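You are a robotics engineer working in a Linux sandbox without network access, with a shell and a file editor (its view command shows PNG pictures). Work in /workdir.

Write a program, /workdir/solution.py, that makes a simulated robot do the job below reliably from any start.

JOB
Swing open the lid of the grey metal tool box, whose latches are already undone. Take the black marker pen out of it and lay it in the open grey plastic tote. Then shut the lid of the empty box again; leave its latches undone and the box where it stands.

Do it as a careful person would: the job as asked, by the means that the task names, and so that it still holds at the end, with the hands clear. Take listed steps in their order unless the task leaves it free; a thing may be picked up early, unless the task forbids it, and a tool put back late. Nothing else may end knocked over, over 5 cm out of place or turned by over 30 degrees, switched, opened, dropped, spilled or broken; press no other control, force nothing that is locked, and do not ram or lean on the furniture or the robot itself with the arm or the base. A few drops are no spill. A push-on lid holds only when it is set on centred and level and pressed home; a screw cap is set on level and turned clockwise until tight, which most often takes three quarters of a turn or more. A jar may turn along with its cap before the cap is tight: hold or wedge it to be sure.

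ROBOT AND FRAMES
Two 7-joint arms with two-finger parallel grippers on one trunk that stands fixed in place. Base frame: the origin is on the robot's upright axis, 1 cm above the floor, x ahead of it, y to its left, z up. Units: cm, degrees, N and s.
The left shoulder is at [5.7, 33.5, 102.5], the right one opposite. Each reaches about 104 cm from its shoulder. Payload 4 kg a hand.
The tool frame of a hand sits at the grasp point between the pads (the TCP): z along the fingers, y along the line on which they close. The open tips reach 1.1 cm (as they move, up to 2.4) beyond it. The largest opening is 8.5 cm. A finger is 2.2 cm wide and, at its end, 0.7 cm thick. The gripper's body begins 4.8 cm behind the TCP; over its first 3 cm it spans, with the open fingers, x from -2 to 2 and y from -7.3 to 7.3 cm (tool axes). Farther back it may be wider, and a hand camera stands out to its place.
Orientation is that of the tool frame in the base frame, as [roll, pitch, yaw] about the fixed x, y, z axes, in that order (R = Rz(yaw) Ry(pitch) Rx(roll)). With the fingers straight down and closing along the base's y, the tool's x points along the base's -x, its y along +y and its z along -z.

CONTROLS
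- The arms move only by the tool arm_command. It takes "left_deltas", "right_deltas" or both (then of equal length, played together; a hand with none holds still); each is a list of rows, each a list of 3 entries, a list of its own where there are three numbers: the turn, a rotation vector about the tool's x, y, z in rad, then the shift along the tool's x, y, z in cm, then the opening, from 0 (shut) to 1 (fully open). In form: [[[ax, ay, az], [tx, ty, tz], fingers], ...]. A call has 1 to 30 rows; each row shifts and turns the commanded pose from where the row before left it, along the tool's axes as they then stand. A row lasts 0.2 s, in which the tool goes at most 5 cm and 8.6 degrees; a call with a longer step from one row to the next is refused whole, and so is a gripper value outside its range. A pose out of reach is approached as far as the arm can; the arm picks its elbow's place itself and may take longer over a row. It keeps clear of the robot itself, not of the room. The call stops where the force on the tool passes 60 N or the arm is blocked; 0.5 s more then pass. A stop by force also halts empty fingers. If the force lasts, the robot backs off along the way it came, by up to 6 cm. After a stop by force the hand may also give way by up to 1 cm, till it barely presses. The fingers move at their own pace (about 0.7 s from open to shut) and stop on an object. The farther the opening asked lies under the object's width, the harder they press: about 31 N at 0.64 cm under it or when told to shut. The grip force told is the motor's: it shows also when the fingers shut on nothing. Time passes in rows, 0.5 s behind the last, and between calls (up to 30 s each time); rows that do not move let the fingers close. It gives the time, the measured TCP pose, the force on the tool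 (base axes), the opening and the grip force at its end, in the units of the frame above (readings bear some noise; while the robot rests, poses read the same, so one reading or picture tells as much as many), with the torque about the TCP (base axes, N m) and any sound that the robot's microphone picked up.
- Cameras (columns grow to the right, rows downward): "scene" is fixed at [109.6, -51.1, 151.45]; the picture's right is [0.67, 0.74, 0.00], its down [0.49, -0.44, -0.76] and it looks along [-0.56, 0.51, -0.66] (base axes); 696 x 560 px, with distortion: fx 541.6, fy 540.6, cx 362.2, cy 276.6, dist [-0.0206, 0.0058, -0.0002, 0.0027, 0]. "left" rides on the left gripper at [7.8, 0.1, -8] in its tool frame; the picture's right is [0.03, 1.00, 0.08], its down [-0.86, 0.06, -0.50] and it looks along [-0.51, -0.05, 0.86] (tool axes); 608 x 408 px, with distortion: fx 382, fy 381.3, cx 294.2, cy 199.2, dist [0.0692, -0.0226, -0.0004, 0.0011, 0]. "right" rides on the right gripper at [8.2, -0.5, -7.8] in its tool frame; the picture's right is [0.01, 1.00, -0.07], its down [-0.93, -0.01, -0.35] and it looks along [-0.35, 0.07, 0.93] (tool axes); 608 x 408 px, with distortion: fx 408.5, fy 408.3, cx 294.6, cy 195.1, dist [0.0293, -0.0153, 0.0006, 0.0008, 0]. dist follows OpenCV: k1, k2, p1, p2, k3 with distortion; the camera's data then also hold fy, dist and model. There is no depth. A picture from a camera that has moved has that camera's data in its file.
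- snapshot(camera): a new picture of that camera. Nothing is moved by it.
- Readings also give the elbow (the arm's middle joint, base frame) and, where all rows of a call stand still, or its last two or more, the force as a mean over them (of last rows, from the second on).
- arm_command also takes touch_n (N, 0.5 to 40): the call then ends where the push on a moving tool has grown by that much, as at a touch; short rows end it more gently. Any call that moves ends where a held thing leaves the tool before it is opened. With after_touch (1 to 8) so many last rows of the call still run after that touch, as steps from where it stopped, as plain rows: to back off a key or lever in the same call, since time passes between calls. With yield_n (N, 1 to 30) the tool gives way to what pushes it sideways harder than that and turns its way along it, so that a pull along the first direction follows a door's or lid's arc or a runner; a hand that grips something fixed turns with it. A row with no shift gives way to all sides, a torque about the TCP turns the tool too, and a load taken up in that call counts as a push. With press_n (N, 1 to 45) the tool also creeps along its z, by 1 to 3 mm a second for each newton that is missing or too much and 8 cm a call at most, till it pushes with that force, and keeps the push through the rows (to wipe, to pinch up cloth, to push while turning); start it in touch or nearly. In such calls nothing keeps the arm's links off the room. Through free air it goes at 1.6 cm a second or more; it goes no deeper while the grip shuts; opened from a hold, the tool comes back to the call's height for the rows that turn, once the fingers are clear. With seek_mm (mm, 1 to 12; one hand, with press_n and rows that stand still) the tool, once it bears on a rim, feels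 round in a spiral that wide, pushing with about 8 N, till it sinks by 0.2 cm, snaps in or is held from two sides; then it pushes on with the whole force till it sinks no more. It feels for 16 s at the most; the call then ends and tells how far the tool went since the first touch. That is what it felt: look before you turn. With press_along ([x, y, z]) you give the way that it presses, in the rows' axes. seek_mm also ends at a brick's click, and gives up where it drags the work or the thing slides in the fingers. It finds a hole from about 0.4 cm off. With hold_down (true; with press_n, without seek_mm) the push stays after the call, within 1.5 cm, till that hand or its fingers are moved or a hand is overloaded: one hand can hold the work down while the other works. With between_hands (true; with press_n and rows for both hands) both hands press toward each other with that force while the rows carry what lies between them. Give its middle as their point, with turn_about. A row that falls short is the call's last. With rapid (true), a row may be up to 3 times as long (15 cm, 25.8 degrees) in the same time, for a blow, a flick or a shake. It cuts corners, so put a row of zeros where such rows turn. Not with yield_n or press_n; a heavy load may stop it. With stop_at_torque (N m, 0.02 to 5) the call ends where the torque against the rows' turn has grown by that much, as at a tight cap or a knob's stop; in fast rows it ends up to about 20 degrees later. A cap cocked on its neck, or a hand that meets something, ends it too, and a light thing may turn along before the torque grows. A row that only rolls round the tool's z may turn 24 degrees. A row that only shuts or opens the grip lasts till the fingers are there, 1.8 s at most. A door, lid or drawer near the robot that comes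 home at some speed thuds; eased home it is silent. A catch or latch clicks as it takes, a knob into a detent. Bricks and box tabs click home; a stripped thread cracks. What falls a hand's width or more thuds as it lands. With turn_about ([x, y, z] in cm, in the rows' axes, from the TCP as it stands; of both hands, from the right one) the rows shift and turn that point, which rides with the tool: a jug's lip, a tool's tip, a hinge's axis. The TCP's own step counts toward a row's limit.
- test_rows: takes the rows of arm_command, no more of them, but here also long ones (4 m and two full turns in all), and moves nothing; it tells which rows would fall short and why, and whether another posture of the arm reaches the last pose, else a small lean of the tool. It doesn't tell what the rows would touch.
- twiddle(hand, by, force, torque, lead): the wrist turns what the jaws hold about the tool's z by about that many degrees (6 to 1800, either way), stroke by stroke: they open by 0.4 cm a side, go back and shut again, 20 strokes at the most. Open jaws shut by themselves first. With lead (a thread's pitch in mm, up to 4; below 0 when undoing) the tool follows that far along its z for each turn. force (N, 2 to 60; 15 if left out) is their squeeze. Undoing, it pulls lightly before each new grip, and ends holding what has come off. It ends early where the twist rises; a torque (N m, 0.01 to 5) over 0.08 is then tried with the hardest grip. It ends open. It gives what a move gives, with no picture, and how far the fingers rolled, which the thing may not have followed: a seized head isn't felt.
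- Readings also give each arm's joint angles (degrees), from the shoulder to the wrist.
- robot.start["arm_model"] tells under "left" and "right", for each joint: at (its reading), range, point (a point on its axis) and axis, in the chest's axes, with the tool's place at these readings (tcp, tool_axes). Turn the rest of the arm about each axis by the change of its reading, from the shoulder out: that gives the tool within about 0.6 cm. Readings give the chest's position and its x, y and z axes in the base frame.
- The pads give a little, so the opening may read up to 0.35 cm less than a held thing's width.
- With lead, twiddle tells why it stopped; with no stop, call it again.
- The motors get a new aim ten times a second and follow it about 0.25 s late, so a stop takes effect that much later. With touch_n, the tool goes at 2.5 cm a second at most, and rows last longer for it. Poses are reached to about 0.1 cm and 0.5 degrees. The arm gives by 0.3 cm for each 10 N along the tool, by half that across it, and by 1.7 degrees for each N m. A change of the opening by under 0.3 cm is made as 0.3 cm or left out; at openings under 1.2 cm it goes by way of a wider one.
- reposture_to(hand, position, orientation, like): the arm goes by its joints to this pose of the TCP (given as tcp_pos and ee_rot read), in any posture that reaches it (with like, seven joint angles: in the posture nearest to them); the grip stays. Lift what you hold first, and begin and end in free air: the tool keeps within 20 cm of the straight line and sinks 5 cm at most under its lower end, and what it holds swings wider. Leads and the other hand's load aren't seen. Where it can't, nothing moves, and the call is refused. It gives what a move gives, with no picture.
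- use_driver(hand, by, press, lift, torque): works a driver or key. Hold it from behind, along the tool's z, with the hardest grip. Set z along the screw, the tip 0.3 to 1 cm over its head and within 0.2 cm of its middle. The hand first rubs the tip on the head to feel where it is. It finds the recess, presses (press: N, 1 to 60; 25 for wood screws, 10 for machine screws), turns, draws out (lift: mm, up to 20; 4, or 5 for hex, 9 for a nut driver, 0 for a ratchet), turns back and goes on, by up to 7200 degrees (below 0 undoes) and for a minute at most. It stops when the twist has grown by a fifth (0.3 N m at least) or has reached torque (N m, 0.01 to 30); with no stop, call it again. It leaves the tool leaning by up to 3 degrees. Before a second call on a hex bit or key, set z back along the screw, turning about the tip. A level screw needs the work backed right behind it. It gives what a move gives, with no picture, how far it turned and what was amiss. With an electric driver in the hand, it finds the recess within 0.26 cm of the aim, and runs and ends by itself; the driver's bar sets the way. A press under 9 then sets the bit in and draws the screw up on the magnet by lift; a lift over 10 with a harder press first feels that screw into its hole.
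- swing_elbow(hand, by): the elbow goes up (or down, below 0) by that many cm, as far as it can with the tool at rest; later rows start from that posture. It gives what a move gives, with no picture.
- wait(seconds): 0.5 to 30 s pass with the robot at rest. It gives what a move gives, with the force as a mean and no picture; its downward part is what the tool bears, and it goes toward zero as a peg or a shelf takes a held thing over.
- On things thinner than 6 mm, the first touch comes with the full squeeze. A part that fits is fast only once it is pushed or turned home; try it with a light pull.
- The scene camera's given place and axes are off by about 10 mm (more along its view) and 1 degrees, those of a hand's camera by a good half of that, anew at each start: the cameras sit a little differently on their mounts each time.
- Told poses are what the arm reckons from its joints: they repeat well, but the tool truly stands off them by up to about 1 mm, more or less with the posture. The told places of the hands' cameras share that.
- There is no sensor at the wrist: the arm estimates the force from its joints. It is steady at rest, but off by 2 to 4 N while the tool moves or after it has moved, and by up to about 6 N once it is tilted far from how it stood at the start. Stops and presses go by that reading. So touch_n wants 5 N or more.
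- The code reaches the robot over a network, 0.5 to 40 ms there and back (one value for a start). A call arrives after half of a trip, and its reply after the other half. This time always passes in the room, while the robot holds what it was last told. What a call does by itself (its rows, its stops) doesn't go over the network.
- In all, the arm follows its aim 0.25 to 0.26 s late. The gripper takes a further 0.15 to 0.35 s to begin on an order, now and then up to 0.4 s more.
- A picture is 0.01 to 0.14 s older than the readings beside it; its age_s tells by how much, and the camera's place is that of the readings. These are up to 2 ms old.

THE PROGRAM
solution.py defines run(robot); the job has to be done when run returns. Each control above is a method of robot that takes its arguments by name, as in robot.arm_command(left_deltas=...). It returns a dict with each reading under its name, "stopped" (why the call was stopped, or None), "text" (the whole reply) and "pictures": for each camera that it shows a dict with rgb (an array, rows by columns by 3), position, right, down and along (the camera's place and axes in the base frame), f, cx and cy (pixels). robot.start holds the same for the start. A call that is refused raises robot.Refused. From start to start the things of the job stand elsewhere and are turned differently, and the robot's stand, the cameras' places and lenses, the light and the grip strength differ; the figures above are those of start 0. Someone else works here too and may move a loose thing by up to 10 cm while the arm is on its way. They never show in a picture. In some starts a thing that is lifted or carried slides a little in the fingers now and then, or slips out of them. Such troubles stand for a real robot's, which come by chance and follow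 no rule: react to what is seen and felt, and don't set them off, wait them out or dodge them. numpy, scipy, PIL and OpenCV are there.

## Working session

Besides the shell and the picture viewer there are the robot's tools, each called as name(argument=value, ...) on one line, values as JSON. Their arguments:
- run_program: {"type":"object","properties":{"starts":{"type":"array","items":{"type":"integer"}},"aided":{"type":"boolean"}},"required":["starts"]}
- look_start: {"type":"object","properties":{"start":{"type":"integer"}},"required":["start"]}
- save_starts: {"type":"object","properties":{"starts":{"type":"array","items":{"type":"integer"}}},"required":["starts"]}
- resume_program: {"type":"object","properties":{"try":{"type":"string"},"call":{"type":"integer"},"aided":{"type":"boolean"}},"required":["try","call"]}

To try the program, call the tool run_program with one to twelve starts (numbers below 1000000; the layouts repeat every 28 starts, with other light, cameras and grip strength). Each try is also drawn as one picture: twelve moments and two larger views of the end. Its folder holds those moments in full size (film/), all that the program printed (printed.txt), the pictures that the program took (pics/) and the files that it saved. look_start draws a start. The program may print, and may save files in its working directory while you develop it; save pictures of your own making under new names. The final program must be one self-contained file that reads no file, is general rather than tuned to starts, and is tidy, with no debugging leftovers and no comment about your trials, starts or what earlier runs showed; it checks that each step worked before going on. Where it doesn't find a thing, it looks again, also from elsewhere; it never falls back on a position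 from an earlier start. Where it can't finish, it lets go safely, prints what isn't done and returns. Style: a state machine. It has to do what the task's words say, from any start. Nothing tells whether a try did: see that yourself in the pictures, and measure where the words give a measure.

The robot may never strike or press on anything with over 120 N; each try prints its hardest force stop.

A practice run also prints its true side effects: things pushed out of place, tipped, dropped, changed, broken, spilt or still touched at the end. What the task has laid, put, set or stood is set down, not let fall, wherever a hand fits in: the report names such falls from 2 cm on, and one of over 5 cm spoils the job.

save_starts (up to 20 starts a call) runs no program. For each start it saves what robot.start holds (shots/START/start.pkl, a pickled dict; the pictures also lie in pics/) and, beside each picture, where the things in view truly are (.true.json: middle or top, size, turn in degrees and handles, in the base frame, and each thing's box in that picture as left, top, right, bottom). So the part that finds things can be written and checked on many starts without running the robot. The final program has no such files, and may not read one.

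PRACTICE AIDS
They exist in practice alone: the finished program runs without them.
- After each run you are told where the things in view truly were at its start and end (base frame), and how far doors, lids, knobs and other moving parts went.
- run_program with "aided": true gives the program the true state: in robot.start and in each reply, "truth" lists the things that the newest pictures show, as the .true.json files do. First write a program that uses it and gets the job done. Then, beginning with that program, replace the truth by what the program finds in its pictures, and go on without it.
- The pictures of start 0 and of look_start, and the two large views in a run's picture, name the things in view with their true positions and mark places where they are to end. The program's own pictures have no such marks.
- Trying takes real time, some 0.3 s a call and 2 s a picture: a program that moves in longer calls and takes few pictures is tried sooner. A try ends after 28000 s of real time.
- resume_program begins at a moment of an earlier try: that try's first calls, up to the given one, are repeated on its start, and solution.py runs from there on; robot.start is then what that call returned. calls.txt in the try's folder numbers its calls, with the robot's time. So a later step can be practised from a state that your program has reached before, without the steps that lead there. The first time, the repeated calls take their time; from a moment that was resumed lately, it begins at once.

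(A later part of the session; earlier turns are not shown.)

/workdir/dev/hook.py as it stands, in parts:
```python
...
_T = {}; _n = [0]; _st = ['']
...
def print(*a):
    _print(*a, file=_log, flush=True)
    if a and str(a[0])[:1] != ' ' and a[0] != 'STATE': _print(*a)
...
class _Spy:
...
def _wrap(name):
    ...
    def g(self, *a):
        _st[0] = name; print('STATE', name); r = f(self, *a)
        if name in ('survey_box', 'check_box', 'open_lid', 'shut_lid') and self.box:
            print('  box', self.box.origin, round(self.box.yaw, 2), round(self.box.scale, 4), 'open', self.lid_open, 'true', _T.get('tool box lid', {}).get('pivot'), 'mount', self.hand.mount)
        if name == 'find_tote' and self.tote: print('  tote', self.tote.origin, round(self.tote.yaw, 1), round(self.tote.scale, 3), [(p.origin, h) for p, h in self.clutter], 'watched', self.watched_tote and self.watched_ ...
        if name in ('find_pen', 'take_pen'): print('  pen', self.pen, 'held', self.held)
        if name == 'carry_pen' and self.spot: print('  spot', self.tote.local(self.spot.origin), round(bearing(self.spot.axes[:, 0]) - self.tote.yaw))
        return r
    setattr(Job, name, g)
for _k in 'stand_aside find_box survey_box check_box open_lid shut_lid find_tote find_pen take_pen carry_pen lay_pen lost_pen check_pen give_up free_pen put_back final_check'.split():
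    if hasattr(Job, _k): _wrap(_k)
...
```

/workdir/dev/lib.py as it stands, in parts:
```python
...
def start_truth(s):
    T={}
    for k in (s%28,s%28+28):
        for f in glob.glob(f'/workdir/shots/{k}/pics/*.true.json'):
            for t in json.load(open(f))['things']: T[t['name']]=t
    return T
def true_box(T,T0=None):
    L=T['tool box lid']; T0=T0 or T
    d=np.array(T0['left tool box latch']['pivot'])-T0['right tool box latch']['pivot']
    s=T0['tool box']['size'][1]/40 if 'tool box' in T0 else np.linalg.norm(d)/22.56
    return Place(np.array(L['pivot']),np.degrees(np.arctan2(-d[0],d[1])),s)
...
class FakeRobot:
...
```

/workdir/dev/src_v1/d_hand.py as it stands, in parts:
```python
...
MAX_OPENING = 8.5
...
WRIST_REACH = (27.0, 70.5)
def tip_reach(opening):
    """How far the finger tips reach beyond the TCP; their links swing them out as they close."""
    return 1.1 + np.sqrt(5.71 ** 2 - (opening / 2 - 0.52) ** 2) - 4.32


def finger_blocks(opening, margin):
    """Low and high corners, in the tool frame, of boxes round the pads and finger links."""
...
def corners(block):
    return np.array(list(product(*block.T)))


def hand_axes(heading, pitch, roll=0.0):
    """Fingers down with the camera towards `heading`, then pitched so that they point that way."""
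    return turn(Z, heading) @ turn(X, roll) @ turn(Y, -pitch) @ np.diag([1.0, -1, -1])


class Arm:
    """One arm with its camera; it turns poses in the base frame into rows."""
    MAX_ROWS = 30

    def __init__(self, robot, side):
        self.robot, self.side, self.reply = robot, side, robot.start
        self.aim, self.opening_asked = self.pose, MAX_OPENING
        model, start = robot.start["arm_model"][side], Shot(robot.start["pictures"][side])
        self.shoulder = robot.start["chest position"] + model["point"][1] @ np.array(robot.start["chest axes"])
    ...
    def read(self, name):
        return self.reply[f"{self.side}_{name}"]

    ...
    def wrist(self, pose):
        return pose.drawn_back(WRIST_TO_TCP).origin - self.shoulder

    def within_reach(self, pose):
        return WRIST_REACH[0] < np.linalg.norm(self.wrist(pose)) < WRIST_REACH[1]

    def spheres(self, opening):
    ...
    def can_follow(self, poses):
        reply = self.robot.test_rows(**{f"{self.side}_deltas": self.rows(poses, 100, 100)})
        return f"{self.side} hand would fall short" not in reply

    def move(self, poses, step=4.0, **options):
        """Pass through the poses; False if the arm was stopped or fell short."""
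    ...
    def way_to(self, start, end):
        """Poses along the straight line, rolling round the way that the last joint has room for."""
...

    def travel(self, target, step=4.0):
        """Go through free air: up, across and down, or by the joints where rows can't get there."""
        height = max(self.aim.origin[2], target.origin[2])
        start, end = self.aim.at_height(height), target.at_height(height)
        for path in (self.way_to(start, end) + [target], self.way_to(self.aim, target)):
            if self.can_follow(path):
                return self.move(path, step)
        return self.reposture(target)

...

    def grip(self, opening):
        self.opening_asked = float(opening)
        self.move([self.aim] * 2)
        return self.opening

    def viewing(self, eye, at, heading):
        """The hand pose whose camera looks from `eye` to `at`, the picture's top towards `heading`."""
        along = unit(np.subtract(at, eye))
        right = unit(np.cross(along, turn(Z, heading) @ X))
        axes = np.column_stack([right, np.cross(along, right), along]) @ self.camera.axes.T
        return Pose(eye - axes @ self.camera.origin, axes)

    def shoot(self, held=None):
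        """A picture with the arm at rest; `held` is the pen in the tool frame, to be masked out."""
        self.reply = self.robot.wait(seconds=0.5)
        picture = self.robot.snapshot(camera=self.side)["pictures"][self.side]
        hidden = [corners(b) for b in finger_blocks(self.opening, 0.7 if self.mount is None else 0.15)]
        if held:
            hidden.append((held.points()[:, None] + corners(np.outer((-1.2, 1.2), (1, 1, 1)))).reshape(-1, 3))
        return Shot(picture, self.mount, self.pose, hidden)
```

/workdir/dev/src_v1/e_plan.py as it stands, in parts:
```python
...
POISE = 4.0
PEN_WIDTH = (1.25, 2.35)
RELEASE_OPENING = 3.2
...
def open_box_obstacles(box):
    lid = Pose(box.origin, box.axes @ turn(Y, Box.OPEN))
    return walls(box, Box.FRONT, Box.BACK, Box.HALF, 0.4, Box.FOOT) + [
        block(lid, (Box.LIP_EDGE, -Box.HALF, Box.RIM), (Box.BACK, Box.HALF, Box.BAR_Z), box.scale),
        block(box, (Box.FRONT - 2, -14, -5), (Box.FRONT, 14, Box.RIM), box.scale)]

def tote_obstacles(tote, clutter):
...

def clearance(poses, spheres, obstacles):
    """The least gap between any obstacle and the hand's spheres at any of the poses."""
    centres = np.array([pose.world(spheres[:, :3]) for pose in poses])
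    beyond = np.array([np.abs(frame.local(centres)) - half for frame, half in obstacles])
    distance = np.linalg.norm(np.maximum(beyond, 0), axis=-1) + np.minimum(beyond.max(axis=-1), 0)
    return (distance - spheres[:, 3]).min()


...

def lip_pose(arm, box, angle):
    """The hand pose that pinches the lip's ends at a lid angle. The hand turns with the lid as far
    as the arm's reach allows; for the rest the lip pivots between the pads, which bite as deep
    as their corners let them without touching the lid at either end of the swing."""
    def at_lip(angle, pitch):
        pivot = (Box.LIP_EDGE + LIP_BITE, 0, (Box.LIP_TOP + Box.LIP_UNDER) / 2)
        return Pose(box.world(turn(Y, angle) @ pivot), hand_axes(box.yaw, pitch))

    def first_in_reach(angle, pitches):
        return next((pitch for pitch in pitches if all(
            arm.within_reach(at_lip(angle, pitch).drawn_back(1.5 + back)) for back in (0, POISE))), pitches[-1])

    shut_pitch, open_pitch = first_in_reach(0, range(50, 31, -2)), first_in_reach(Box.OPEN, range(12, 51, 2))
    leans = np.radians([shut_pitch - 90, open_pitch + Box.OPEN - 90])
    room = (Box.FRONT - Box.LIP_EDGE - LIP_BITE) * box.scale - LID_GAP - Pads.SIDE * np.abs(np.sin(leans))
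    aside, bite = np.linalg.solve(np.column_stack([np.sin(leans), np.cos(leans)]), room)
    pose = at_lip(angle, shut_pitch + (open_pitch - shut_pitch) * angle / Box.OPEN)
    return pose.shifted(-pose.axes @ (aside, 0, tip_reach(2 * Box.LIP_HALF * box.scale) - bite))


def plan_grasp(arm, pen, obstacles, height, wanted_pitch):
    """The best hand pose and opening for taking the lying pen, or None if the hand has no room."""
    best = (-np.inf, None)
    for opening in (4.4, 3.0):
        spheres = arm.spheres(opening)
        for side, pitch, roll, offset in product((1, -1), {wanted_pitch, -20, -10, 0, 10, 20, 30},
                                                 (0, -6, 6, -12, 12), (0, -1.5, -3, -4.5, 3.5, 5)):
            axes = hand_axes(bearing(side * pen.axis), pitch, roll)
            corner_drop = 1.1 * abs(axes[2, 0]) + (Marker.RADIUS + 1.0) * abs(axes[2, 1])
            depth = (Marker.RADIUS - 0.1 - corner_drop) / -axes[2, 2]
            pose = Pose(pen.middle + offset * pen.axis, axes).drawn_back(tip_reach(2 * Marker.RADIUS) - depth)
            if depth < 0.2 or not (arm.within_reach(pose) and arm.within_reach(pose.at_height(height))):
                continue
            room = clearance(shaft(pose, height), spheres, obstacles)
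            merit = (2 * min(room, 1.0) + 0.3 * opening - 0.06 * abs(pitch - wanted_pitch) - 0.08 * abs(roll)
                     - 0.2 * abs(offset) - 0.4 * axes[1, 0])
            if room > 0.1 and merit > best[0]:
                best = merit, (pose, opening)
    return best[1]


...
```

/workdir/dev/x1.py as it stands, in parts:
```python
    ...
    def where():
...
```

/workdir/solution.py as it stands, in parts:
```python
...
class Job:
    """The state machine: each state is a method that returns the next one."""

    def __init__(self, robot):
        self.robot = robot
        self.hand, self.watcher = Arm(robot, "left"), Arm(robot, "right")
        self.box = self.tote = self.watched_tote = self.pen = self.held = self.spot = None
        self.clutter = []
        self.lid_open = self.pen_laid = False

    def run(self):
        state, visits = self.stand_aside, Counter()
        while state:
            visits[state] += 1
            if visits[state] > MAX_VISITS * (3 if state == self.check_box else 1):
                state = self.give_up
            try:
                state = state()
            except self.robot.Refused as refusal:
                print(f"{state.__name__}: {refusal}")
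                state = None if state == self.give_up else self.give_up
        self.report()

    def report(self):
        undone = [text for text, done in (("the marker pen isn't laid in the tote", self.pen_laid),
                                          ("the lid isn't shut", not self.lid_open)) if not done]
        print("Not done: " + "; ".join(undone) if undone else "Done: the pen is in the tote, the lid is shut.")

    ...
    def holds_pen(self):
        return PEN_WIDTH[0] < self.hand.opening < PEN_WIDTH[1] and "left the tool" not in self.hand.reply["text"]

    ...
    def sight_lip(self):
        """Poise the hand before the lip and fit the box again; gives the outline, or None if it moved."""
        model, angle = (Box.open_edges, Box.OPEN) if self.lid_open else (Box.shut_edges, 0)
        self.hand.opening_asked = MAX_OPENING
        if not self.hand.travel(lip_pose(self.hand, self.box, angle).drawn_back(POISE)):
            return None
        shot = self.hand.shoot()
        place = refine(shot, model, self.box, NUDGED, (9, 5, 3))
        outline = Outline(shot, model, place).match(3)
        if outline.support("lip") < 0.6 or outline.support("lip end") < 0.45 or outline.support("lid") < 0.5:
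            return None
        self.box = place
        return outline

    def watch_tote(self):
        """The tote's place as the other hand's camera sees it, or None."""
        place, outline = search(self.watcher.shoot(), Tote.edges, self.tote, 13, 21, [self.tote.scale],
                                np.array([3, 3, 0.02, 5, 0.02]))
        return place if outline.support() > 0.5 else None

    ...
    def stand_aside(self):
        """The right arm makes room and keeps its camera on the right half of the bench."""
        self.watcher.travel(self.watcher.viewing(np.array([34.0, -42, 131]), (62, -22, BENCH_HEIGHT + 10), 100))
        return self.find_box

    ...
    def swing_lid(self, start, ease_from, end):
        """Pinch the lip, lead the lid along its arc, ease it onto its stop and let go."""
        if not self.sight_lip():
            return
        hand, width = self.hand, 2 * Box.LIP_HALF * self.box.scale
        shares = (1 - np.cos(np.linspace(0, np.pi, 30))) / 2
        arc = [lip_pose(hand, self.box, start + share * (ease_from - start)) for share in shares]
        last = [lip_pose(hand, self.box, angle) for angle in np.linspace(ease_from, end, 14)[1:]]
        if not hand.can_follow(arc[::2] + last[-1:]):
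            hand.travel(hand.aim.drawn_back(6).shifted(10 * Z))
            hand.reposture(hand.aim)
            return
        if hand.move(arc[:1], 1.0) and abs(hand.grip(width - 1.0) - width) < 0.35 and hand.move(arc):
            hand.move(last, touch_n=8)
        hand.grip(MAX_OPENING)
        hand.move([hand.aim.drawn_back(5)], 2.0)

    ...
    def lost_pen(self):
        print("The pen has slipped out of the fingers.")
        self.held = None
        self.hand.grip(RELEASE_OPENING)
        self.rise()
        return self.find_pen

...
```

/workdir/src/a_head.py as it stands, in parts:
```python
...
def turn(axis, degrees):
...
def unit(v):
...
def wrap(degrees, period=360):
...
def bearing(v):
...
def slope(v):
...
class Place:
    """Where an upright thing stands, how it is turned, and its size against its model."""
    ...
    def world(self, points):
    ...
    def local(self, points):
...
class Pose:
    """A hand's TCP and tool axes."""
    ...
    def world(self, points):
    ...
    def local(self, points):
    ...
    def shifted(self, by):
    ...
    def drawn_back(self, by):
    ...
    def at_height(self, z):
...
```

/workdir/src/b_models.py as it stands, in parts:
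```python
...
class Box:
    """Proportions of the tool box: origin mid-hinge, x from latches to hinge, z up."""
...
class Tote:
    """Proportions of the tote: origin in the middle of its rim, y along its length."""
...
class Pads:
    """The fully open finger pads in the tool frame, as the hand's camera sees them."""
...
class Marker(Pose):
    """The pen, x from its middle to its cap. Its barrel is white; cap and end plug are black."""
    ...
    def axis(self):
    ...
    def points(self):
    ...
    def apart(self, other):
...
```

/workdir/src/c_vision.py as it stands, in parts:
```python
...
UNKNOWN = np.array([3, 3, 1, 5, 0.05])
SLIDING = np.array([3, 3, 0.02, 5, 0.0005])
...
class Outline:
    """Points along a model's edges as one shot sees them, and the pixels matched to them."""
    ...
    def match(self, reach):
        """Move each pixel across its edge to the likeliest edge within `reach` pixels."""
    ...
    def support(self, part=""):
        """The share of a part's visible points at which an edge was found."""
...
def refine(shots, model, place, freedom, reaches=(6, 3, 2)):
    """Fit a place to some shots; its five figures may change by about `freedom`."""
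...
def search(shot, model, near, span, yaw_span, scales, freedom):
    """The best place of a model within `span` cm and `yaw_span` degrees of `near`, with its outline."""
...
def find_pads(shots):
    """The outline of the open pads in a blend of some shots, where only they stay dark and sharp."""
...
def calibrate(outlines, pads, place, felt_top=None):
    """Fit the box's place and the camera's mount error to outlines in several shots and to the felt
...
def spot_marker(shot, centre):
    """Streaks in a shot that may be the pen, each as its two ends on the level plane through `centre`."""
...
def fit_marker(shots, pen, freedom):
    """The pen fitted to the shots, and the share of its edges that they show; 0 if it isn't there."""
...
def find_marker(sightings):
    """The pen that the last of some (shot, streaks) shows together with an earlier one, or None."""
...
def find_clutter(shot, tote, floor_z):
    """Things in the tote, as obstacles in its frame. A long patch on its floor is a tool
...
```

View /workdir/dev/v.png

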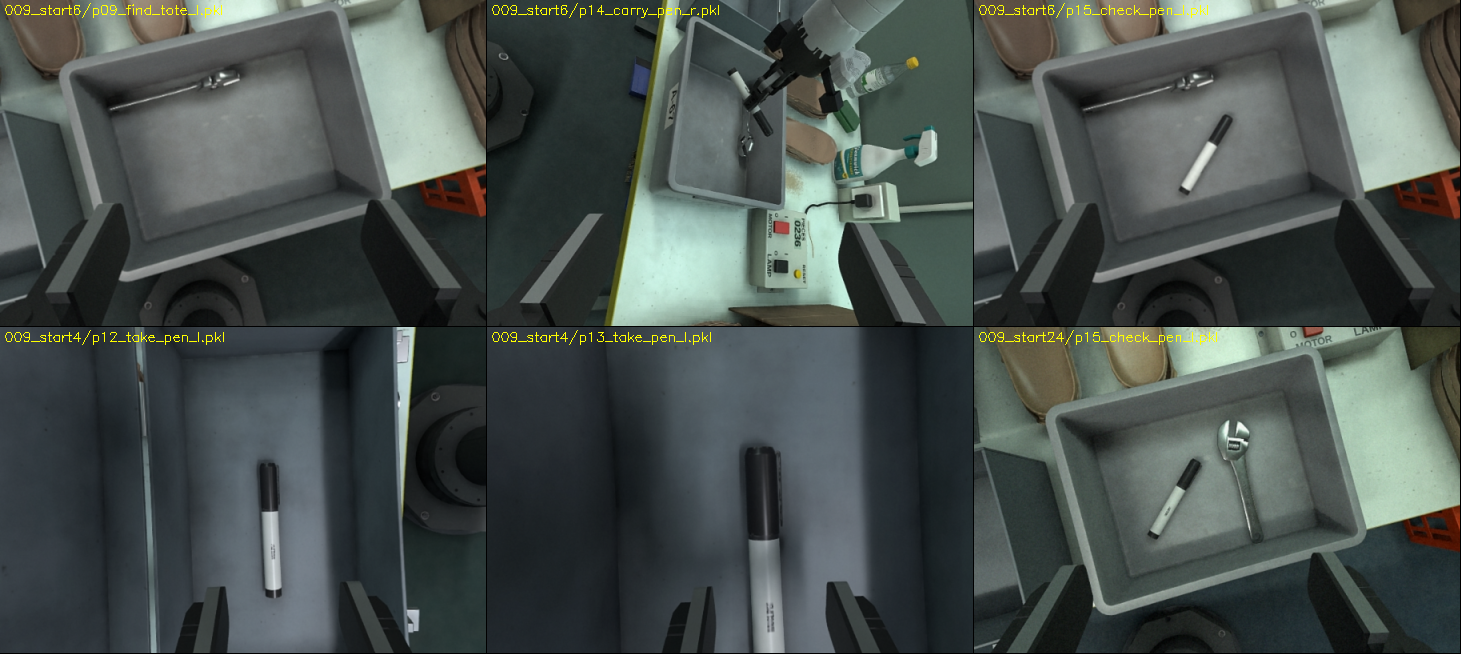

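```bash
cd /workdir && grep -h -o "stopped in row 13.*" runs/009_start2/log.txt | head -1; python3 - <<'EOF'
s=open('src/d_hand.py').read()
s=s.replace('''        return WRIST_REACH[0] < np.linalg.norm(self.wrist(pose)) < WRIST_REACH[1]
''','''        distance = np.linalg.norm(self.wrist(pose), axis=-1)
        return (WRIST_REACH[0] < distance) & (distance < WRIST_REACH[1])

    def raised(self, pose, height):
        """The pose moved up towards a height, as far as it stays within reach."""
        poses = (pose.at_height(z) for z in np.arange(height, pose.origin[2], -1.0))
        return next(filter(self.within_reach, poses), pose)
''')
a=s.index('    def travel'); b=s.index('    def grip')
s=s[:a]+'''    def travel(self, target):
        """Go through free air: up, across and down; from another posture if this one can't get there."""
        def path():
            height = max(self.aim.origin[2], target.origin[2])
            return self.way_to(self.raised(self.aim, height), self.raised(target, height)) + [target]

        return (self.can_follow(path()) or self.unwind() and self.can_follow(path())) and self.move(path())

    def unwind(self):
        """High above the bench, take a posture with all joints well inside their ranges."""
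        home = self.shoulder + (40, 0, 26)
        self.move([self.raised(self.aim, home[2]), self.raised(Pose(home - 10 * Z, self.aim.axes), home[2])])
        if self.aim.origin[2] < home[2] - 12:
            return False
        angles = Rotation.from_matrix(hand_axes(0, 20)).as_euler("xyz", degrees=True)
        try:
            self.reply = self.robot.reposture_to(hand=self.side, position=home.tolist(),
                                                 orientation=angles.tolist(), like=[0, 5, 0, 75, 0, 75, 0])
        except self.robot.Refused:
            return False
        self.aim = self.pose
        return not self.reply["stopped"]

'''+s[b:]
a=s.index('    def viewing'); b=s.index('    def shoot')
s=s[:a]+'''    def viewing(self, eye, at, heading):
        """The hand pose whose camera looks from `eye` to `at`, the picture's top towards `heading`.
        An eye that is too far off is drawn in towards the shoulder."""
        inward = unit((self.shoulder - eye) * (1, 1, 0))
        for spot in eye + np.arange(0, 25)[:, None] * inward:
            along = unit(at - spot)
            right = unit(np.cross(along, turn(Z, heading) @ X))
            axes = np.column_stack([right, np.cross(along, right), along]) @ self.camera.axes.T
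            pose = Pose(spot - axes @ self.camera.origin, axes)
            if np.linalg.norm(self.wrist(pose)) < WRIST_REACH[1]:
                break
        return pose

'''+s[b:]
open('src/d_hand.py','w').write(s)

s=open('src/e_plan.py').read()
a=s.index('def clearance'); b=s.index('def lip_pose'); c=s.index('def plan_grasp')
s=s[:a]+'''def swept(poses, spheres):
    """The spheres of the tool frame at all of the poses."""
    return np.vstack([np.column_stack([pose.world(spheres[:, :3]), spheres[:, 3]]) for pose in poses])


def clearance(spheres, obstacles):
    """The least gap between the obstacles and a set of spheres, or each of a stack of sets."""
    gap = np.inf
    for frame, half in obstacles:
        beyond = np.abs(frame.local(spheres[..., :3])) - half
        gap = np.minimum(gap, (np.linalg.norm(np.maximum(beyond, 0), axis=-1) - spheres[..., 3]).min(axis=-1))
    return gap


def pen_spheres(pen):
    return np.insert(pen.points(), 3, Marker.RADIUS, axis=1)


def shaft(pose, height):
    """Poses straight up from a pose to a height."""
    return [pose.at_height(z) for z in np.linspace(pose.origin[2], height, 8)]


def carried(pose, held, height):
    """The pose raised or lowered so that the held pen's lower end is at a height."""
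    return pose.shifted((height + Marker.RADIUS - pose.world(held.points())[:, 2].min()) * Z)


def level_pitch(axis):
    """The hand's pitch at which a pen with this axis in the tool frame lies level."""
    return wrap(np.degrees(np.arctan2(axis[2], axis[0])), 180)


'''+s[b:c]+'''def grasps(pen, floor_z, wanted_pitch):
    """Ways to pinch the pen without touching the floor, as (merit, hand pose, opening)."""
    rolls = (0, -7, 7, -14, 14, -22, 22, -30, 30, -45, 45, -65, 65, 90)
    for side, roll, pitch in product((1, -1), rolls, {wanted_pitch, *range(-50, 51, 10)}):
        closing = side * pen.axes @ turn(X, roll) @ Y
        if abs(slope(closing)) > 35:
            continue
        down = unit(closing[2] * closing - Z)
        axes = np.column_stack([np.cross(closing, down), closing, down]) @ turn(Y, pitch)
        ease = -0.05 * abs(level_pitch(pen.axis @ axes) - wanted_pitch) - 0.08 * abs(slope(closing)) - 0.4 * axes[1, 0]
        for along, aside, opening in product((0, -1.5, -3, -4.5, -5.7, 3.3, 4.5, 5.7), (0, -0.6, 0.6), (4.4, 3.2, 2.6)):
            point = pen.world(along * X) - aside * axes[:, 0]
            corner = Pads.SIDE * abs(axes[2, 0]) + (opening / 2 + 0.7) * abs(axes[2, 1])
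            bite = min((point[2] - floor_z - 0.1 - corner) / -axes[2, 2], 1.0)
            if bite > -0.2:
                merit = ease + 0.4 * opening + min(bite, 0.4) * 3 - 0.2 * abs(along) - 1.5 * abs(aside)
                yield merit, Pose(point, axes).drawn_back(tip_reach(2 * Marker.RADIUS) - bite), opening


def plan_grasp(arm, pen, floor_z, obstacles, height, wanted_pitch):
    """The best hand pose and opening for taking the pen, or None if the hand has no room."""
    best, enough = (-np.inf, None), 1.0
    for merit, pose, opening in sorted(grasps(pen, floor_z, wanted_pitch), key=lambda grasp: -grasp[0]):
        if merit + 3 * enough < best[0]:
            break
        top = pose.shifted((height + Marker.RADIUS - pen.points()[:, 2].min()) * Z)
        if arm.within_reach(pose) and arm.within_reach(top) and abs(bearing(np.cross(Z, pose.axes[:, 1]))) < 140:
            room = clearance(swept(shaft(pose, top.origin[2]), arm.spheres(opening)), obstacles)
            if room > 0.1 and merit + 3 * min(room, enough) > best[0]:
                best = merit + 3 * min(room, enough), (pose, opening)
    return best[1]


def lowering(held, axes):
    """Hand poses that lay the held pen level with its middle at the origin, and the pen as it then lies.
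    A slanting pen is stood on its lower end and tipped over that, turning between the pads."""
    fingertips = corners(finger_blocks(2 * Marker.RADIUS, 0)[0] * [(1, -2, 1), (1, 1, 1)])
    grip = held.world(held.local(fingertips.mean(axis=0)) * X)
    to_foot = min((held.points() - grip) @ axes.T, key=lambda point: point[2])
    length, way = np.linalg.norm(to_foot), unit(to_foot * (1, 1, 0))
    foot = (Marker.HALF - Marker.RADIUS) * way
    least = max(0.1 - Marker.RADIUS - ((fingertips - grip) @ axes.T)[:, 2].min(), 0)
    heights = np.linspace(max(-to_foot[2], least), least, int(-to_foot[2]) + 2)
    path = [Pose(foot - np.sqrt(max(length ** 2 - z ** 2, 0)) * way + z * Z - axes @ grip, axes) for z in heights]
    return path, Marker.along(np.zeros(3), way)


def layings(arm, held, tote, floor_z, obstacles, height, heading_now):
    """Ways to lay the held pen on the tote's floor, best first, as (merit, hand poses)."""
    spheres, level, enough, ways = arm.spheres(RELEASE_OPENING), level_pitch(held.axis), 3.5, []
    grid = np.array(list(product(np.arange(-4.5, 4.6, 1.5), np.arange(-8, 10.1, 2), [0])))
    spots = tote.world(grid) * (1, 1, 0) + (floor_z + Marker.RADIUS) * Z
    turns = [(0.06 * abs(roll) + 0.006 * abs(tote.yaw + heading - heading_now) + 0.12 * abs(pitch - level),
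              tote.yaw + heading, pitch, roll)
             for heading, pitch, roll in product(range(-150, 136, 15), (level, *range(-40, 41, 10)), (0, -5, 5))
             if pitch == level or 8 < abs(pitch - level) < 85]
    for cost, *angles in sorted(turns):
        if len(ways) > 12 and enough - cost < max(merit for merit, _ in ways):
            break
        path, lying = lowering(held, hand_axes(*angles))
        way_in = shaft(path[0], carried(path[0], held, height).origin[2] - spots[0, 2])
        cloud = np.vstack([swept(way_in + path[1:], spheres), swept(way_in, pen_spheres(held)), pen_spheres(lying)])
        near = arm.within_reach(way_in[-1].shifted(spots)) & arm.within_reach(path[-1].shifted(spots))
        if not near.any() or (cloud[:, 2] - cloud[:, 3]).min() < -Marker.RADIUS - 0.2:
            continue
        room = clearance(cloud + np.insert(spots[near], 3, 0, axis=1)[:, None], obstacles)
        merits = np.where(room > 0.3, np.minimum(room, enough) - 0.05 * np.linalg.norm(grid[near], axis=1), -np.inf)
        if room.max() > 0.3:
            ways.append((merits.max() - cost, [pose.shifted(spots[near][merits.argmax()]) for pose in path]))
    return sorted(ways, key=lambda way: -way[0])


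def best_pitch(arm, tote, floor_z, obstacles, height):
    """The hand's pitch on the pen that suits laying it: upright holds best, pitched reaches farther."""
    def merit(pitch):
        held = Marker.along(2.0 * Z, X @ hand_axes(0, pitch))
        ways = layings(arm, held, tote, floor_z, obstacles, height, -90)
        return ways[0][0] - 0.04 * pitch if ways else -np.inf

    return max((22, 16, 10, 28), key=merit)


'''
open('src/e_plan.py','w').write(s)
EOF
cat > src/f_job.py <<'EOF'
# ------------------------------------------------------------------------------- the job

BENCH_HEIGHT = 76.0
BOX_LOOKOUTS = ((57, 22), (55, 38), (55, 4), (64, 22), (48, 22))
TOTE_LOOKOUTS = ((58, -16), (52, -24), (62, -6))
BOX_VIEWS = (((-19, 10, 36), -2, 55), ((-20, -10, 36), 2, -75), ((-25, 0, 33), 0, 0))
EYES_OVER_BOX = ((-15, 6), (-6, -6), (-15, -11), (-6, 13), (-4, -23), (-17, -22), (-28, -23))
EYES_OVER_TOTE = ((-7, -1), (2, 8), (-8, 12), (2, -6))
NUDGED = np.array([0.5, 0.5, 0.03, 0.3, 0.0005])
LYING = np.array([0.5, 0.5, 0.02, 5, 0.1])
MAX_VISITS = 8


def is_box(outline):
    return outline.support() > 0.72 and min(outline.support("lid"), max(
        outline.support("handle"), outline.support("rim"))) > 0.6


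def is_tote(outline):
    return outline.visible.mean() > 0.5 and outline.support() > 0.65


class Job:
    """The state machine: each state is a method that returns the next one."""

    def __init__(self, robot):
        self.robot = robot
        self.hand, self.watcher = Arm(robot, "left"), Arm(robot, "right")
        self.box = self.tote = self.watched_tote = self.pen = self.held = self.laying = None
        self.pen_last_at = self.unconfirmed_pen = None
        self.clutter = []
        self.lid_open = self.pen_released = self.pen_laid = self.pen_given_up = False

    def run(self):
        state, visits = self.stand_aside, Counter()
        while state:
            visits[state] += 1
            if visits[state] > MAX_VISITS * (3 if state in (self.check_box, self.find_pen) else 1):
                state = self.give_up
            try:
                state = state()
            except self.robot.Refused as refusal:
                print(f"{state.__name__}: {refusal}")
                state = None if state == self.give_up else self.give_up
        self.report()

    def report(self):
        undone = [text for text, done in (("the marker pen isn't laid in the tote", self.pen_laid),
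                                          ("the lid isn't shut", not self.lid_open)) if not done]
        print("Not done: " + "; ".join(undone) if undone else "Done: the pen is in the tote, the lid is shut.")

    # What is known of the scene

    @property
    def bench_z(self):
        return self.box.world(Box.FOOT * Z)[2]

    @property
    def carry_height(self):
        return max(self.box.origin[2], self.tote.origin[2]) + 3.0

    @property
    def obstacles(self):
        return open_box_obstacles(self.box) + tote_obstacles(self.tote, self.clutter)

    def over_box(self, point):
        x, y, _ = self.box.local(point)
        return Box.FRONT < x < Box.BACK and abs(y) < Box.HALF

    def over_tote(self, point):
        return (np.abs(self.tote.local(point)[:2]) + Tote.RIM_WIDTH < (Tote.HALF_X, Tote.HALF_Y)).all()

    def in_tote(self, pen):
        return all(map(self.over_tote, pen.points())) and pen.origin[2] < self.tote.origin[2] - 3

    def floor_under(self, point):
        if self.over_box(point):
            return self.box.world(Box.FLOOR * Z)[2]
        return self.bench_z + Tote.FLOOR * self.over_tote(point)

    def holds_pen(self):
        return PEN_WIDTH[0] < self.hand.opening < PEN_WIDTH[1] and "left the tool" not in self.hand.reply["text"]

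    # Looking and feeling

    def look(self, eye, at, heading):
        if not self.held:
            self.hand.opening_asked = MAX_OPENING
        self.hand.travel(self.hand.viewing(eye, at, heading))
        return self.hand.shoot(self.held)

    def sight_box(self, shot, near, span, yaw_span, scales, freedom):
        """Find the box, shut or open, in a shot and note its place and state; False if it isn't seen."""
        fits = [(*search(shot, model, near, span, yaw_span, scales, freedom), is_open)
                for model, is_open in ((Box.shut_edges, False), (Box.open_edges, True))]
        fits = [fit for fit in fits if is_box(fit[1])]
        if fits:
            self.box, _, self.lid_open = max(fits, key=lambda fit: fit[1].support())
        return bool(fits)

    def sight_box_again(self, shot):
        return self.sight_box(shot, self.box, 12, 24, [self.box.scale], SLIDING)

    def sight_lip(self):
        """Poise the hand before the lip and fit the box again; gives the outline, or None if it moved."""
        model, angle = (Box.open_edges, Box.OPEN) if self.lid_open else (Box.shut_edges, 0)
        self.hand.opening_asked = MAX_OPENING
        if not self.hand.travel(lip_pose(self.hand, self.box, angle).drawn_back(POISE)):
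            return None
        shot = self.hand.shoot()
        place = refine([shot], model, self.box, NUDGED, (9, 5, 3))
        outline = Outline(shot, model, place).match(3)
        if outline.support() < 0.55 or max(outline.support("lip"), outline.support("handle")) < 0.35:
            return None
        self.box = place
        return outline

    def feel_lid(self):
        """The height of the shut lid's top by a light touch, or None if it isn't where it was seen."""
        hand, tip = self.hand, tip_reach(MAX_OPENING)
        seen = Pose(self.box.world((Box.FRONT + 3.5, 0, Box.TOP)) + tip * Z, hand_axes(self.box.yaw, 0))
        if not hand.travel(seen.shifted(1.3 * Z)):
            return None
        hand.move([seen.shifted(-1.2 * Z)], 0.12, touch_n=8)
        touched, felt = hand.reply["stopped"], hand.pose.origin[2]
        hand.move([seen.shifted(4 * Z)], 2.0)
        return felt - tip if touched and abs(felt - seen.origin[2]) < 0.8 else None

    def watch_tote(self):
        """The tote's place as the other hand's camera sees it, or None."""
        place, outline = search(self.watcher.shoot(), Tote.edges, self.tote, 13, 21, [self.tote.scale],
                                np.array([3, 3, 0.02, 5, 0.02]))
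        return place if outline.support() > 0.5 else None

    def pen_lookouts(self):
        """Views of box, tote and the bench round them, the nearest to the pen's last place first."""
        box, tote = self.box, self.tote
        views = [(box.world((x, y, 0)) + 35 * Z, box.world((-13, y, Box.FLOOR)), box.yaw) for x, y in EYES_OVER_BOX]
        views += [(tote.world((x, y, 0)) + 35 * Z, tote.world((-3, y - 3, -Tote.HEIGHT)), tote.yaw - 30)
                  for x, y in EYES_OVER_TOTE]
        last = box.world(Box.FRONT / 2 * X) if self.pen_last_at is None else self.pen_last_at
        return sorted(views, key=lambda view: np.linalg.norm((view[0] - last)[:2]))

    def settled(self, shot, pen):
        """The pen fitted as lying flat on what is under it, if it is that low."""
        middle = np.append(pen.origin[:2], self.floor_under(pen.origin) + Marker.RADIUS)
        if pen.origin[2] > middle[2] + 0.8:
            return pen
        return fit_marker([shot], Marker.along(middle, pen.axis * (1, 1, 0)), LYING)[0]

    # Moves that several states share

    def rise(self):
        aim = self.hand.aim
        top = carried(aim, self.held, self.carry_height) if self.held else aim.at_height(self.carry_height + 5)
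        return self.hand.move([self.hand.raised(aim, top.origin[2])], 3.0)

    def let_go(self):
        self.pen_last_at, self.held = self.hand.pose.origin, None
        self.hand.grip(RELEASE_OPENING)
        self.rise()

    def swing_lid(self, start, ease_from, end):
        """Pinch the lip, lead the lid along its arc, ease it onto its stop and let go."""
        if not self.sight_lip():
            return
        hand, width = self.hand, 2 * Box.LIP_HALF * self.box.scale
        shares = (1 - np.cos(np.linspace(0, np.pi, 30))) / 2
        arc = [lip_pose(hand, self.box, start + share * (ease_from - start)) for share in shares]
        last = [lip_pose(hand, self.box, angle) for angle in np.linspace(ease_from, end, 24)]
        if not hand.can_follow(arc[::2] + last[-1:]):
            hand.unwind()
            return
        if hand.move(arc[:1], 1.0) and abs(hand.grip(width - 1.0) - width) < 0.35 and hand.move(arc):
            hand.move(last, touch_n=7)
        hand.grip(MAX_OPENING)
        hand.move([hand.aim.drawn_back(POISE)], 2.0)

    # States

    def stand_aside(self):
        """The right arm makes room and keeps its camera on the right half of the bench."""
        self.watcher.travel(self.watcher.viewing((34, -42, 131), (62, -22, BENCH_HEIGHT + 10), 100))
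        return self.find_box

    def find_box(self):
        for x, y in BOX_LOOKOUTS:
            shot = self.look((x, y, BENCH_HEIGHT + 59), (x + 2, y, BENCH_HEIGHT), 0)
            near = Place(np.array([x + 13, y, BENCH_HEIGHT - Box.FOOT]))
            if self.sight_box(shot, near, 22, 36, np.arange(0.86, 1.15, 0.04), UNKNOWN):
                return self.survey_box
        return self.give_up

    def survey_box(self):
        """View the box from several sides and touch it, for its exact place and the camera's mount error."""
        model, outlines = Box.open_edges if self.lid_open else Box.shut_edges, []
        for eye, aside, heading in BOX_VIEWS:
            shot = self.look(self.box.world(eye), self.box.world((-14, aside, Box.TOP)), self.box.yaw + heading)
            place, outline = search(shot, model, self.box, 4, 3, self.box.scale * np.array([0.97, 1, 1.03]), UNKNOWN)
            if not is_box(outline):
                return self.find_box
            outlines.append(outline)
        pads = find_pads([outline.shot for outline in outlines])
        self.box, self.hand.mount, strain = calibrate(outlines, pads, self.box)
        if strain > 4:
            return self.find_box
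        felt_top = None if self.lid_open else self.feel_lid()
        close_up = self.sight_lip()
        if not close_up:
            return self.find_box
        self.box, self.hand.mount, strain = calibrate(outlines + [close_up], pads, self.box, felt_top)
        return self.next_step() if strain < 4 else self.find_box

    def check_box(self):
        box = self.box
        for aside in (0, 7, -7):
            shot = self.look(box.world((-12, aside, 42)), box.world((-10, aside, Box.FLOOR)), box.yaw)
            if self.sight_box_again(shot):
                return self.next_step()
        return self.find_box

    def next_step(self):
        if self.pen_laid or self.pen_given_up:
            return self.shut_lid if self.lid_open else None
        return self.find_tote if self.lid_open else self.open_lid

    def open_lid(self):
        self.swing_lid(0, Box.OPEN - 6, Box.OPEN - 1)
        return self.check_box

    def shut_lid(self):
        self.swing_lid(Box.OPEN, 6, -1.5)
        return self.check_box

    def find_tote(self):
        scales = [self.tote.scale] if self.tote else np.arange(0.88, 1.13, 0.03)
        freedom = SLIDING if self.tote else np.array([3, 3, 0.3, 5, 0.05])
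        for x, y in TOTE_LOOKOUTS:
            near = self.tote or Place(np.array([x + 4, y - 4, self.bench_z + Tote.HEIGHT]))
            shot = self.look((x, y, self.bench_z + 53), (x + 3, y - 5, self.bench_z), -15)
            tote, outline = search(shot, Tote.edges, near, 20, 36, scales, freedom)
            if not is_tote(outline):
                continue
            shot = self.look(tote.world((-2, 3, 38)), tote.world((-2, 0, -Tote.HEIGHT)), tote.yaw - 15)
            tote = refine([shot], Tote.edges, tote, freedom)
            if is_tote(Outline(shot, Tote.edges, tote).match(2)):
                self.tote = tote
                self.clutter = find_clutter(shot, tote, self.bench_z + Tote.FLOOR) + (self.clutter if self.held else [])
                self.watched_tote = self.watch_tote()
                return self.carry_pen if self.held else self.find_pen
        return self.give_up

    def find_pen(self):
        """Look from one place after another until two views agree on the pen; also checks the laying."""
        sightings = []
        for eye, at, heading in self.pen_lookouts():
            shot = self.look(eye, at, heading)
            if not sightings and self.over_box(eye) and self.sight_box_again(shot) and not self.lid_open:
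                return self.check_box
            sightings.append((shot, spot_marker(shot, at + Marker.RADIUS * Z)))
            pen = find_marker(sightings)
            if pen and (self.pen or self.over_box(pen.origin) or len(sightings) > 4):
                self.pen, self.pen_last_at = self.settled(shot, pen), pen.origin
                self.pen_laid = self.pen_released and self.in_tote(pen)
                return self.check_box if self.pen_laid else self.take_pen
        return self.give_up

    def take_pen(self):
        hand, height = self.hand, self.carry_height
        pitch = best_pitch(hand, self.tote, self.bench_z + Tote.FLOOR, self.obstacles, height)
        grasp = plan_grasp(hand, self.pen, self.floor_under(self.pen.origin), self.obstacles, height, pitch)
        if not grasp:
            print("There is no room for the fingers where the pen lies.")
            return self.give_up
        pose, hand.opening_asked = grasp
        if not hand.travel(hand.raised(pose, height + 8)):
            return self.find_pen
        trusted = self.unconfirmed_pen and self.unconfirmed_pen.apart(self.pen) < 1.0
        for stop in (pose.origin[2] + 5, pose.origin[2] + 1.5):
            pen, shown = fit_marker([hand.shoot()], self.pen, LYING)
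            if shown and pen.apart(self.pen) < 1.2:
                pose = Pose(pen.world(self.pen.local(pose.origin)), pen.axes @ self.pen.axes.T @ pose.axes)
                self.pen = pen
            elif not trusted:
                self.unconfirmed_pen = self.pen
                break
            if not hand.move([pose.at_height(hand.aim.origin[2]), pose.at_height(stop)], 2.5):
                break
        else:
            hand.move([pose], 0.2, touch_n=8)
            hand.grip(0)
        if not self.holds_pen():
            self.let_go()
            return self.find_pen
        self.held = Marker(hand.pose.local(self.pen.origin), hand.pose.axes.T @ self.pen.axes)
        self.pen_released = False
        self.rise()
        return self.carry_pen

    def carry_pen(self):
        """Carry the pen low over the rims, and turn it only once it is over the tote."""
        if not self.holds_pen():
            return self.lost_pen
        hand, height, obstacles = self.hand, self.carry_height, self.obstacles
        spheres = np.vstack([hand.spheres(hand.opening), pen_spheres(self.held)])
        gates = [Pose(self.tote.world((x, Tote.HALF_Y - 5, 0)), hand.aim.axes).at_height(hand.aim.origin[2])
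                 for x in (np.clip(self.tote.local(hand.aim.origin)[0], -6, 6), -6)]
        gates = [] if self.over_tote(hand.aim.origin) else gates
        ways = layings(hand, self.held, self.tote, self.bench_z + Tote.FLOOR, obstacles, height, heading_of(hand.aim))
        for (_, self.laying), gate in product(ways, gates + [hand.aim]):
            above = carried(self.laying[0], self.held, height)
            path = hand.way_to(hand.aim, gate)[1:-1] + hand.way_to(gate, hand.raised(above, gate.origin[2]))
            path = [max(pose, carried(pose, self.held, height), key=lambda p: p.origin[2]) for pose in path] + [above]
            if clearance(swept(path, spheres), obstacles) > 0.8 and hand.can_follow(path):
                break
        else:
            return self.give_up
        arrived = hand.move(path)
        if not self.holds_pen():
            return self.lost_pen
        now = self.watch_tote()
        if self.watched_tote and (not now or now.apart(self.watched_tote, 15) > 1.2):
            return self.find_tote
        return self.lay_pen if arrived else self.carry_pen

    def lay_pen(self):
        hand, path = self.hand, [pose.shifted(0.15 * Z) for pose in self.laying]
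        if self.holds_pen() and hand.move([path[0].shifted(1.5 * Z)], 3.0):
            hand.move(path[:1], 0.15, touch_n=6)
            if path[0].origin[2] > path[-1].origin[2] + 0.3:
                hand.move(path, 0.5, touch_n=20)
        if not self.holds_pen():
            return self.lost_pen
        if hand.pose.origin[2] > path[-1].origin[2] + 1.5:
            self.rise()
            return self.find_tote
        self.pen_released = True
        self.let_go()
        return self.find_pen

    def lost_pen(self):
        print("The pen has slipped out of the fingers.")
        self.let_go()
        return self.find_pen

    def give_up(self):
        return None


def run(robot):
    Job(robot).run()
EOF
python3 - <<'EOF'
s=open('/workdir/src/e_plan.py').read()
s=s.replace("abs(bearing(np.cross(Z, pose.axes[:, 1]))) < 140","abs(heading_of(pose)) < 140")
s=s.replace("min((held.points() - grip) @ axes.T,","min((held.points()[[0, -1]] - grip) @ axes.T,")
open('/workdir/src/e_plan.py','w').write(s)
s=open('/workdir/src/d_hand.py').read()
s=s.replace('''class Arm:''','''def heading_of(pose):
    return bearing(np.cross(Z, pose.axes[:, 1]))


class Arm:''')
open('/workdir/src/d_hand.py','w').write(s)
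s=open('/workdir/dev/hook.py').read()
s=s.replace("print('  pen', self.pen, 'held', self.held)","print('  pen', self.pen and (self.pen.origin, round(bearing(self.pen.axis)), round(slope(self.pen.axis))), 'held', self.held and (self.held.origin, round(level_pitch(self.held.axis))), 'true', *[_T.get('marker pen', {}).get(k) for k in ('centre', 'yaw')])")
s=s.replace("""if name == 'carry_pen' and self.spot: print('  spot', self.tote.local(self.spot.origin), round(bearing(self.spot.axes[:, 0]) - self.tote.yaw))""","""if name == 'carry_pen' and self.laying: print('  spot', self.tote.local(self.laying[0].origin), self.tote.local(self.laying[-1].origin), round(heading_of(self.laying[0]) - self.tote.yaw))
        if name == 'feel_lid': print('  felt', r, 'true', 'tool box' in _T and _T['tool box lid']['pivot'][2] + 4.1 * _T['tool box']['size'][1] / 40); _st[0] = 'survey_box'""")
s=s.replace("free_pen put_back","feel_lid free_pen put_back")
open('/workdir/dev/hook.py','w').write(s)
EOF
cat > dev/t7.py <<'EOF'
exec(open('/workdir/dev/lib.py').read())
def job(k):
    j=Job(FakeRobot(k)); T=start_truth(k); j.box=true_box(T); t=T['grey tote']; j.tote=Place(np.array(t['centre'][:2]+[t['foot_top_z'][1]]),wrap(t['yaw']+90,180),t['size'][0]/35.5)
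    j.clutter=[(Pose(np.array([-9.75,5.85,-.8] if k==12 else [9.2,-6,-.3]),turn(Z,-65)),np.array([3.5,1.4,10.5]))]; return j
def ang(p): return [round(heading_of(p)),round(slope(p.axes[:,0])),round(slope(p.axes[:,1]))]
if __name__=='__main__':
  for k in (12,7,3):
    j=job(k); b=j.box; t=time.time(); fz=j.bench_z+.35; h=j.carry_height
    pitch=best_pitch(j.hand,j.tote,fz,j.obstacles,h); print(k,'pitch',pitch,round(time.time()-t,1),'gap',round(-b.local(j.tote.world((0,Tote.HALF_Y,0)))[1]*b.scale-20*b.scale,1))
    def pen(x,y,z,hd,sl,dx=0,dy=0): return Marker.along(b.world((x,y,Box.FLOOR))+b.axes@(dx,dy,z),turn(Z,b.yaw+hd)@turn(Y,-sl)@X)
    for name,p in dict(norm=pen(-10,0,.9,-90,0),lean=pen(-10,-19.7,6.5,-90,66,0,3),end=pen(-10,-19.7,.9,-90,0,0,6.8),cross=pen(-10,0,.9,0,0),front=pen(-19.4,0,.9,-90,0,3),back=pen(-.5,0,.9,-90,0,-3),
        gaplean=pen(-10,-20,6.1,90,66,0,-3),gapflat=pen(-10,-20,.5,0,0,0,-4),rim=pen(-10,-20,12.9*b.scale,-90,0,0,-3),tote=Marker.along(j.tote.world((0,13,-5)),j.tote.axes@(0,.4,.9))).items():
        t=time.time(); g=plan_grasp(j.hand,p,j.floor_under(p.origin),j.obstacles,h,pitch); t1=time.time()
        if not g: print('  ',name,'no grasp',round(t1-t,1)); continue
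        held=Marker(g[0].local(p.origin),g[0].axes.T@p.axes); w=layings(j.hand,held,j.tote,fz,j.obstacles,h,heading_of(g[0]))
        print('  ',name,ang(g[0]),g[1],held.origin,round(level_pitch(held.axis)),'lay',len(w),w and (round(w[0][0],1).item(),ang(w[0][1][0]),j.tote.local(w[0][1][0].origin),j.tote.local(w[0][1][-1].origin)),round(t1-t,1),round(time.time()-t1,1))
EOF
python3 dev/t7.py | sed 's/array//g'
```

```text
stopped in row 13 (left hand): the force on the tool changed by as much as was asked; the commanded pose now lies on the row's line, as far along as the tool got heard:thud
12 pitch 28 1.0 gap 14.6
   norm [-94, 28, 0] 4.4 [ 0.   -0.    2.16] 28 lay 13 (2.0, [-64, 28, 0], ([ 3.98,  2.89, -8.57]), ([ 3.98,  2.89, -8.57])) 0.1 0.2
   lean [86, -40, 0] 4.4 [0.   0.   1.48] 26 lay 13 (1.1, [-64, 26, -5], ([ 4.09,  2.47, -8.42]), ([ 4.09,  2.47, -8.42])) 0.2 0.2
   end [-94, 28, 0] 4.4 [ 0.   -0.    2.16] 28 lay 13 (2.0, [-64, 28, 0], ([ 3.98,  2.89, -8.57]), ([ 3.98,  2.89, -8.57])) 0.1 0.2
   cross [-4, 28, 0] 4.4 [-2.91  0.    0.61] 28 lay 18 (1.6, [-49, 28, 5], ([ 3.27,  2.47, -8.43]), ([ 3.27,  2.47, -8.43])) 0.1 0.2
   front [-94, 0, 22] 2.6 [-0.    0.    2.42] 0 lay 22 (-1.3, [-64, 20, -5], ([ 2.24,  6.94, -6.18]), ([ 2.4 ,  6.63, -8.21])) 1.8 0.5
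   back [-94, 9, -22] 2.6 [-0.   -0.    2.62] 10 lay 23 (-0.1, [-64, 20, -5], ([ 2.31,  6.76, -6.99]), ([ 2.36,  6.68, -8.  ])) 1.2 0.4
   gaplean [-94, 0, 0] 4.4 [0.   0.   1.48] 66 lay 13 (-1.0, [-79, 40, 0], ([ 2.91, -3.65, -6.75]), ([ 2.77, -3.13, -8.68])) 0.2 0.6
   gapflat [-4, 9, -22] 2.6 [-0.   -0.    2.62] 10 lay 23 (-0.2, [-64, 20, -5], ([ 2.31,  6.76, -6.99]), ([ 2.36,  6.68, -8.  ])) 0.7 0.4
   rim [-94, 28, 0] 4.4 [-0.    0.    1.48] 28 lay 16 (1.9, [-64, 28, 0], ([ 4.16,  2.58, -8.58]), ([ 4.16,  2.58, -8.58])) 0.2 0.2
   tote no grasp 3.2
7 pitch 28 0.5 gap 4.8
   norm [-93, 28, 0] 4.4 [ 0.   -0.    2.16] 28 lay 17 (2.7, [-66, 28, 0], ([-0.49,  2.84, -9.16]), ([-0.49,  2.84, -9.16])) 0.1 0.1
   lean [87, -40, 0] 4.4 [-0.   -0.    1.48] 26 lay 17 (2.0, [-36, 26, 5], ([ 0.98,  4.43, -9.02]), ([ 0.98,  4.43, -9.02])) 0.2 0.1
   end [-93, 28, 0] 4.4 [0.   0.   2.16] 28 lay 17 (2.7, [-66, 28, 0], ([-0.49,  2.84, -9.16]), ([-0.49,  2.84, -9.16])) 0.1 0.1
   cross [-3, 28, 0] 4.4 [-2.91 -0.    0.61] 28 lay 17 (2.7, [-36, 28, 0], ([ 1.9 ,  4.9 , -9.16]), ([ 1.9 ,  4.9 , -9.16])) 0.1 0.1
   front no grasp 1.8
   back no grasp 0.9
   gaplean [-3, 44, 24] 4.4 [-4.37 -0.    5.14] -40 lay 13 (-0.4, [114, -40, -5], ([ 1.41, -2.45, -9.12]), ([ 1.41, -2.45, -9.12])) 2.3 0.4
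   gapflat no grasp 0.6
   rim [-93, 28, 0] 4.4 [0.6  0.   1.48] 28 lay 17 (2.6, [-66, 28, 0], ([-0.56,  2.96, -9.16]), ([-0.56,  2.96, -9.16])) 0.1 0.1
   tote [42, 29, 17] 4.4 [ 2.21 -0.   -0.55] -43 lay 13 (1.2, [99, -42, 5], ([ 0.44, -4.01, -9.15]), ([ 0.44, -4.01, -9.15])) 1.5 0.3
3 pitch 10 0.4 gap 4.6
   norm [-84, 10, 0] 4.4 [ 0.   -0.    1.86] 10 lay 13 (3.3, [-86, 10, 0], ([-0.  ,  4.31, -9.07]), ([-0.  ,  4.31, -9.07])) 0.1 0.1
   lean [96, -50, 0] 4.4 [ 0.   -0.    1.48] 16 lay 13 (3.0, [34, 16, 0], ([-0.32,  1.81, -9.02]), ([-0.32,  1.81, -9.02])) 0.2 0.1
   end [-84, 20, 0] 4.4 [ 1.41 -0.    2.54] 20 lay 13 (3.5, [-86, 20, 0], ([-0.  ,  2.11, -9.  ]), ([-0.  ,  2.11, -9.  ])) 0.1 0.1
   cross [6, 10, 0] 4.4 [1.48 0.   2.12] 10 lay 22 (3.1, [34, 10, 0], ([-1.52,  3.12, -9.07]), ([-1.52,  3.12, -9.07])) 0.1 0.1
   front no grasp 1.8
   back no grasp 1.7
   gaplean [-84, -10, 0] 4.4 [1.85 0.   4.21] 56 lay 18 (0.9, [-101, 40, 0], ([-2.03, -2.38, -7.32]), ([-1.95, -2.08, -9.1 ])) 1.0 0.6
   gapflat no grasp 0.8
   rim [-84, 10, 0] 4.4 [ 5.61 -0.    2.47] 10 lay 13 (3.5, [-86, 10, 0], ([-0.  ,  5.72, -9.07]), ([-0.  ,  5.72, -9.07])) 0.1 0.1
   tote [-106, -39, -9] 4.4 [-1.33 -0.    0.78] 28 lay 13 (3.4, [-101, 28, 0], ([-1.7 , -0.74, -9.  ]), ([-1.7 , -0.74, -9.  ])) 0.2 0.1
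```

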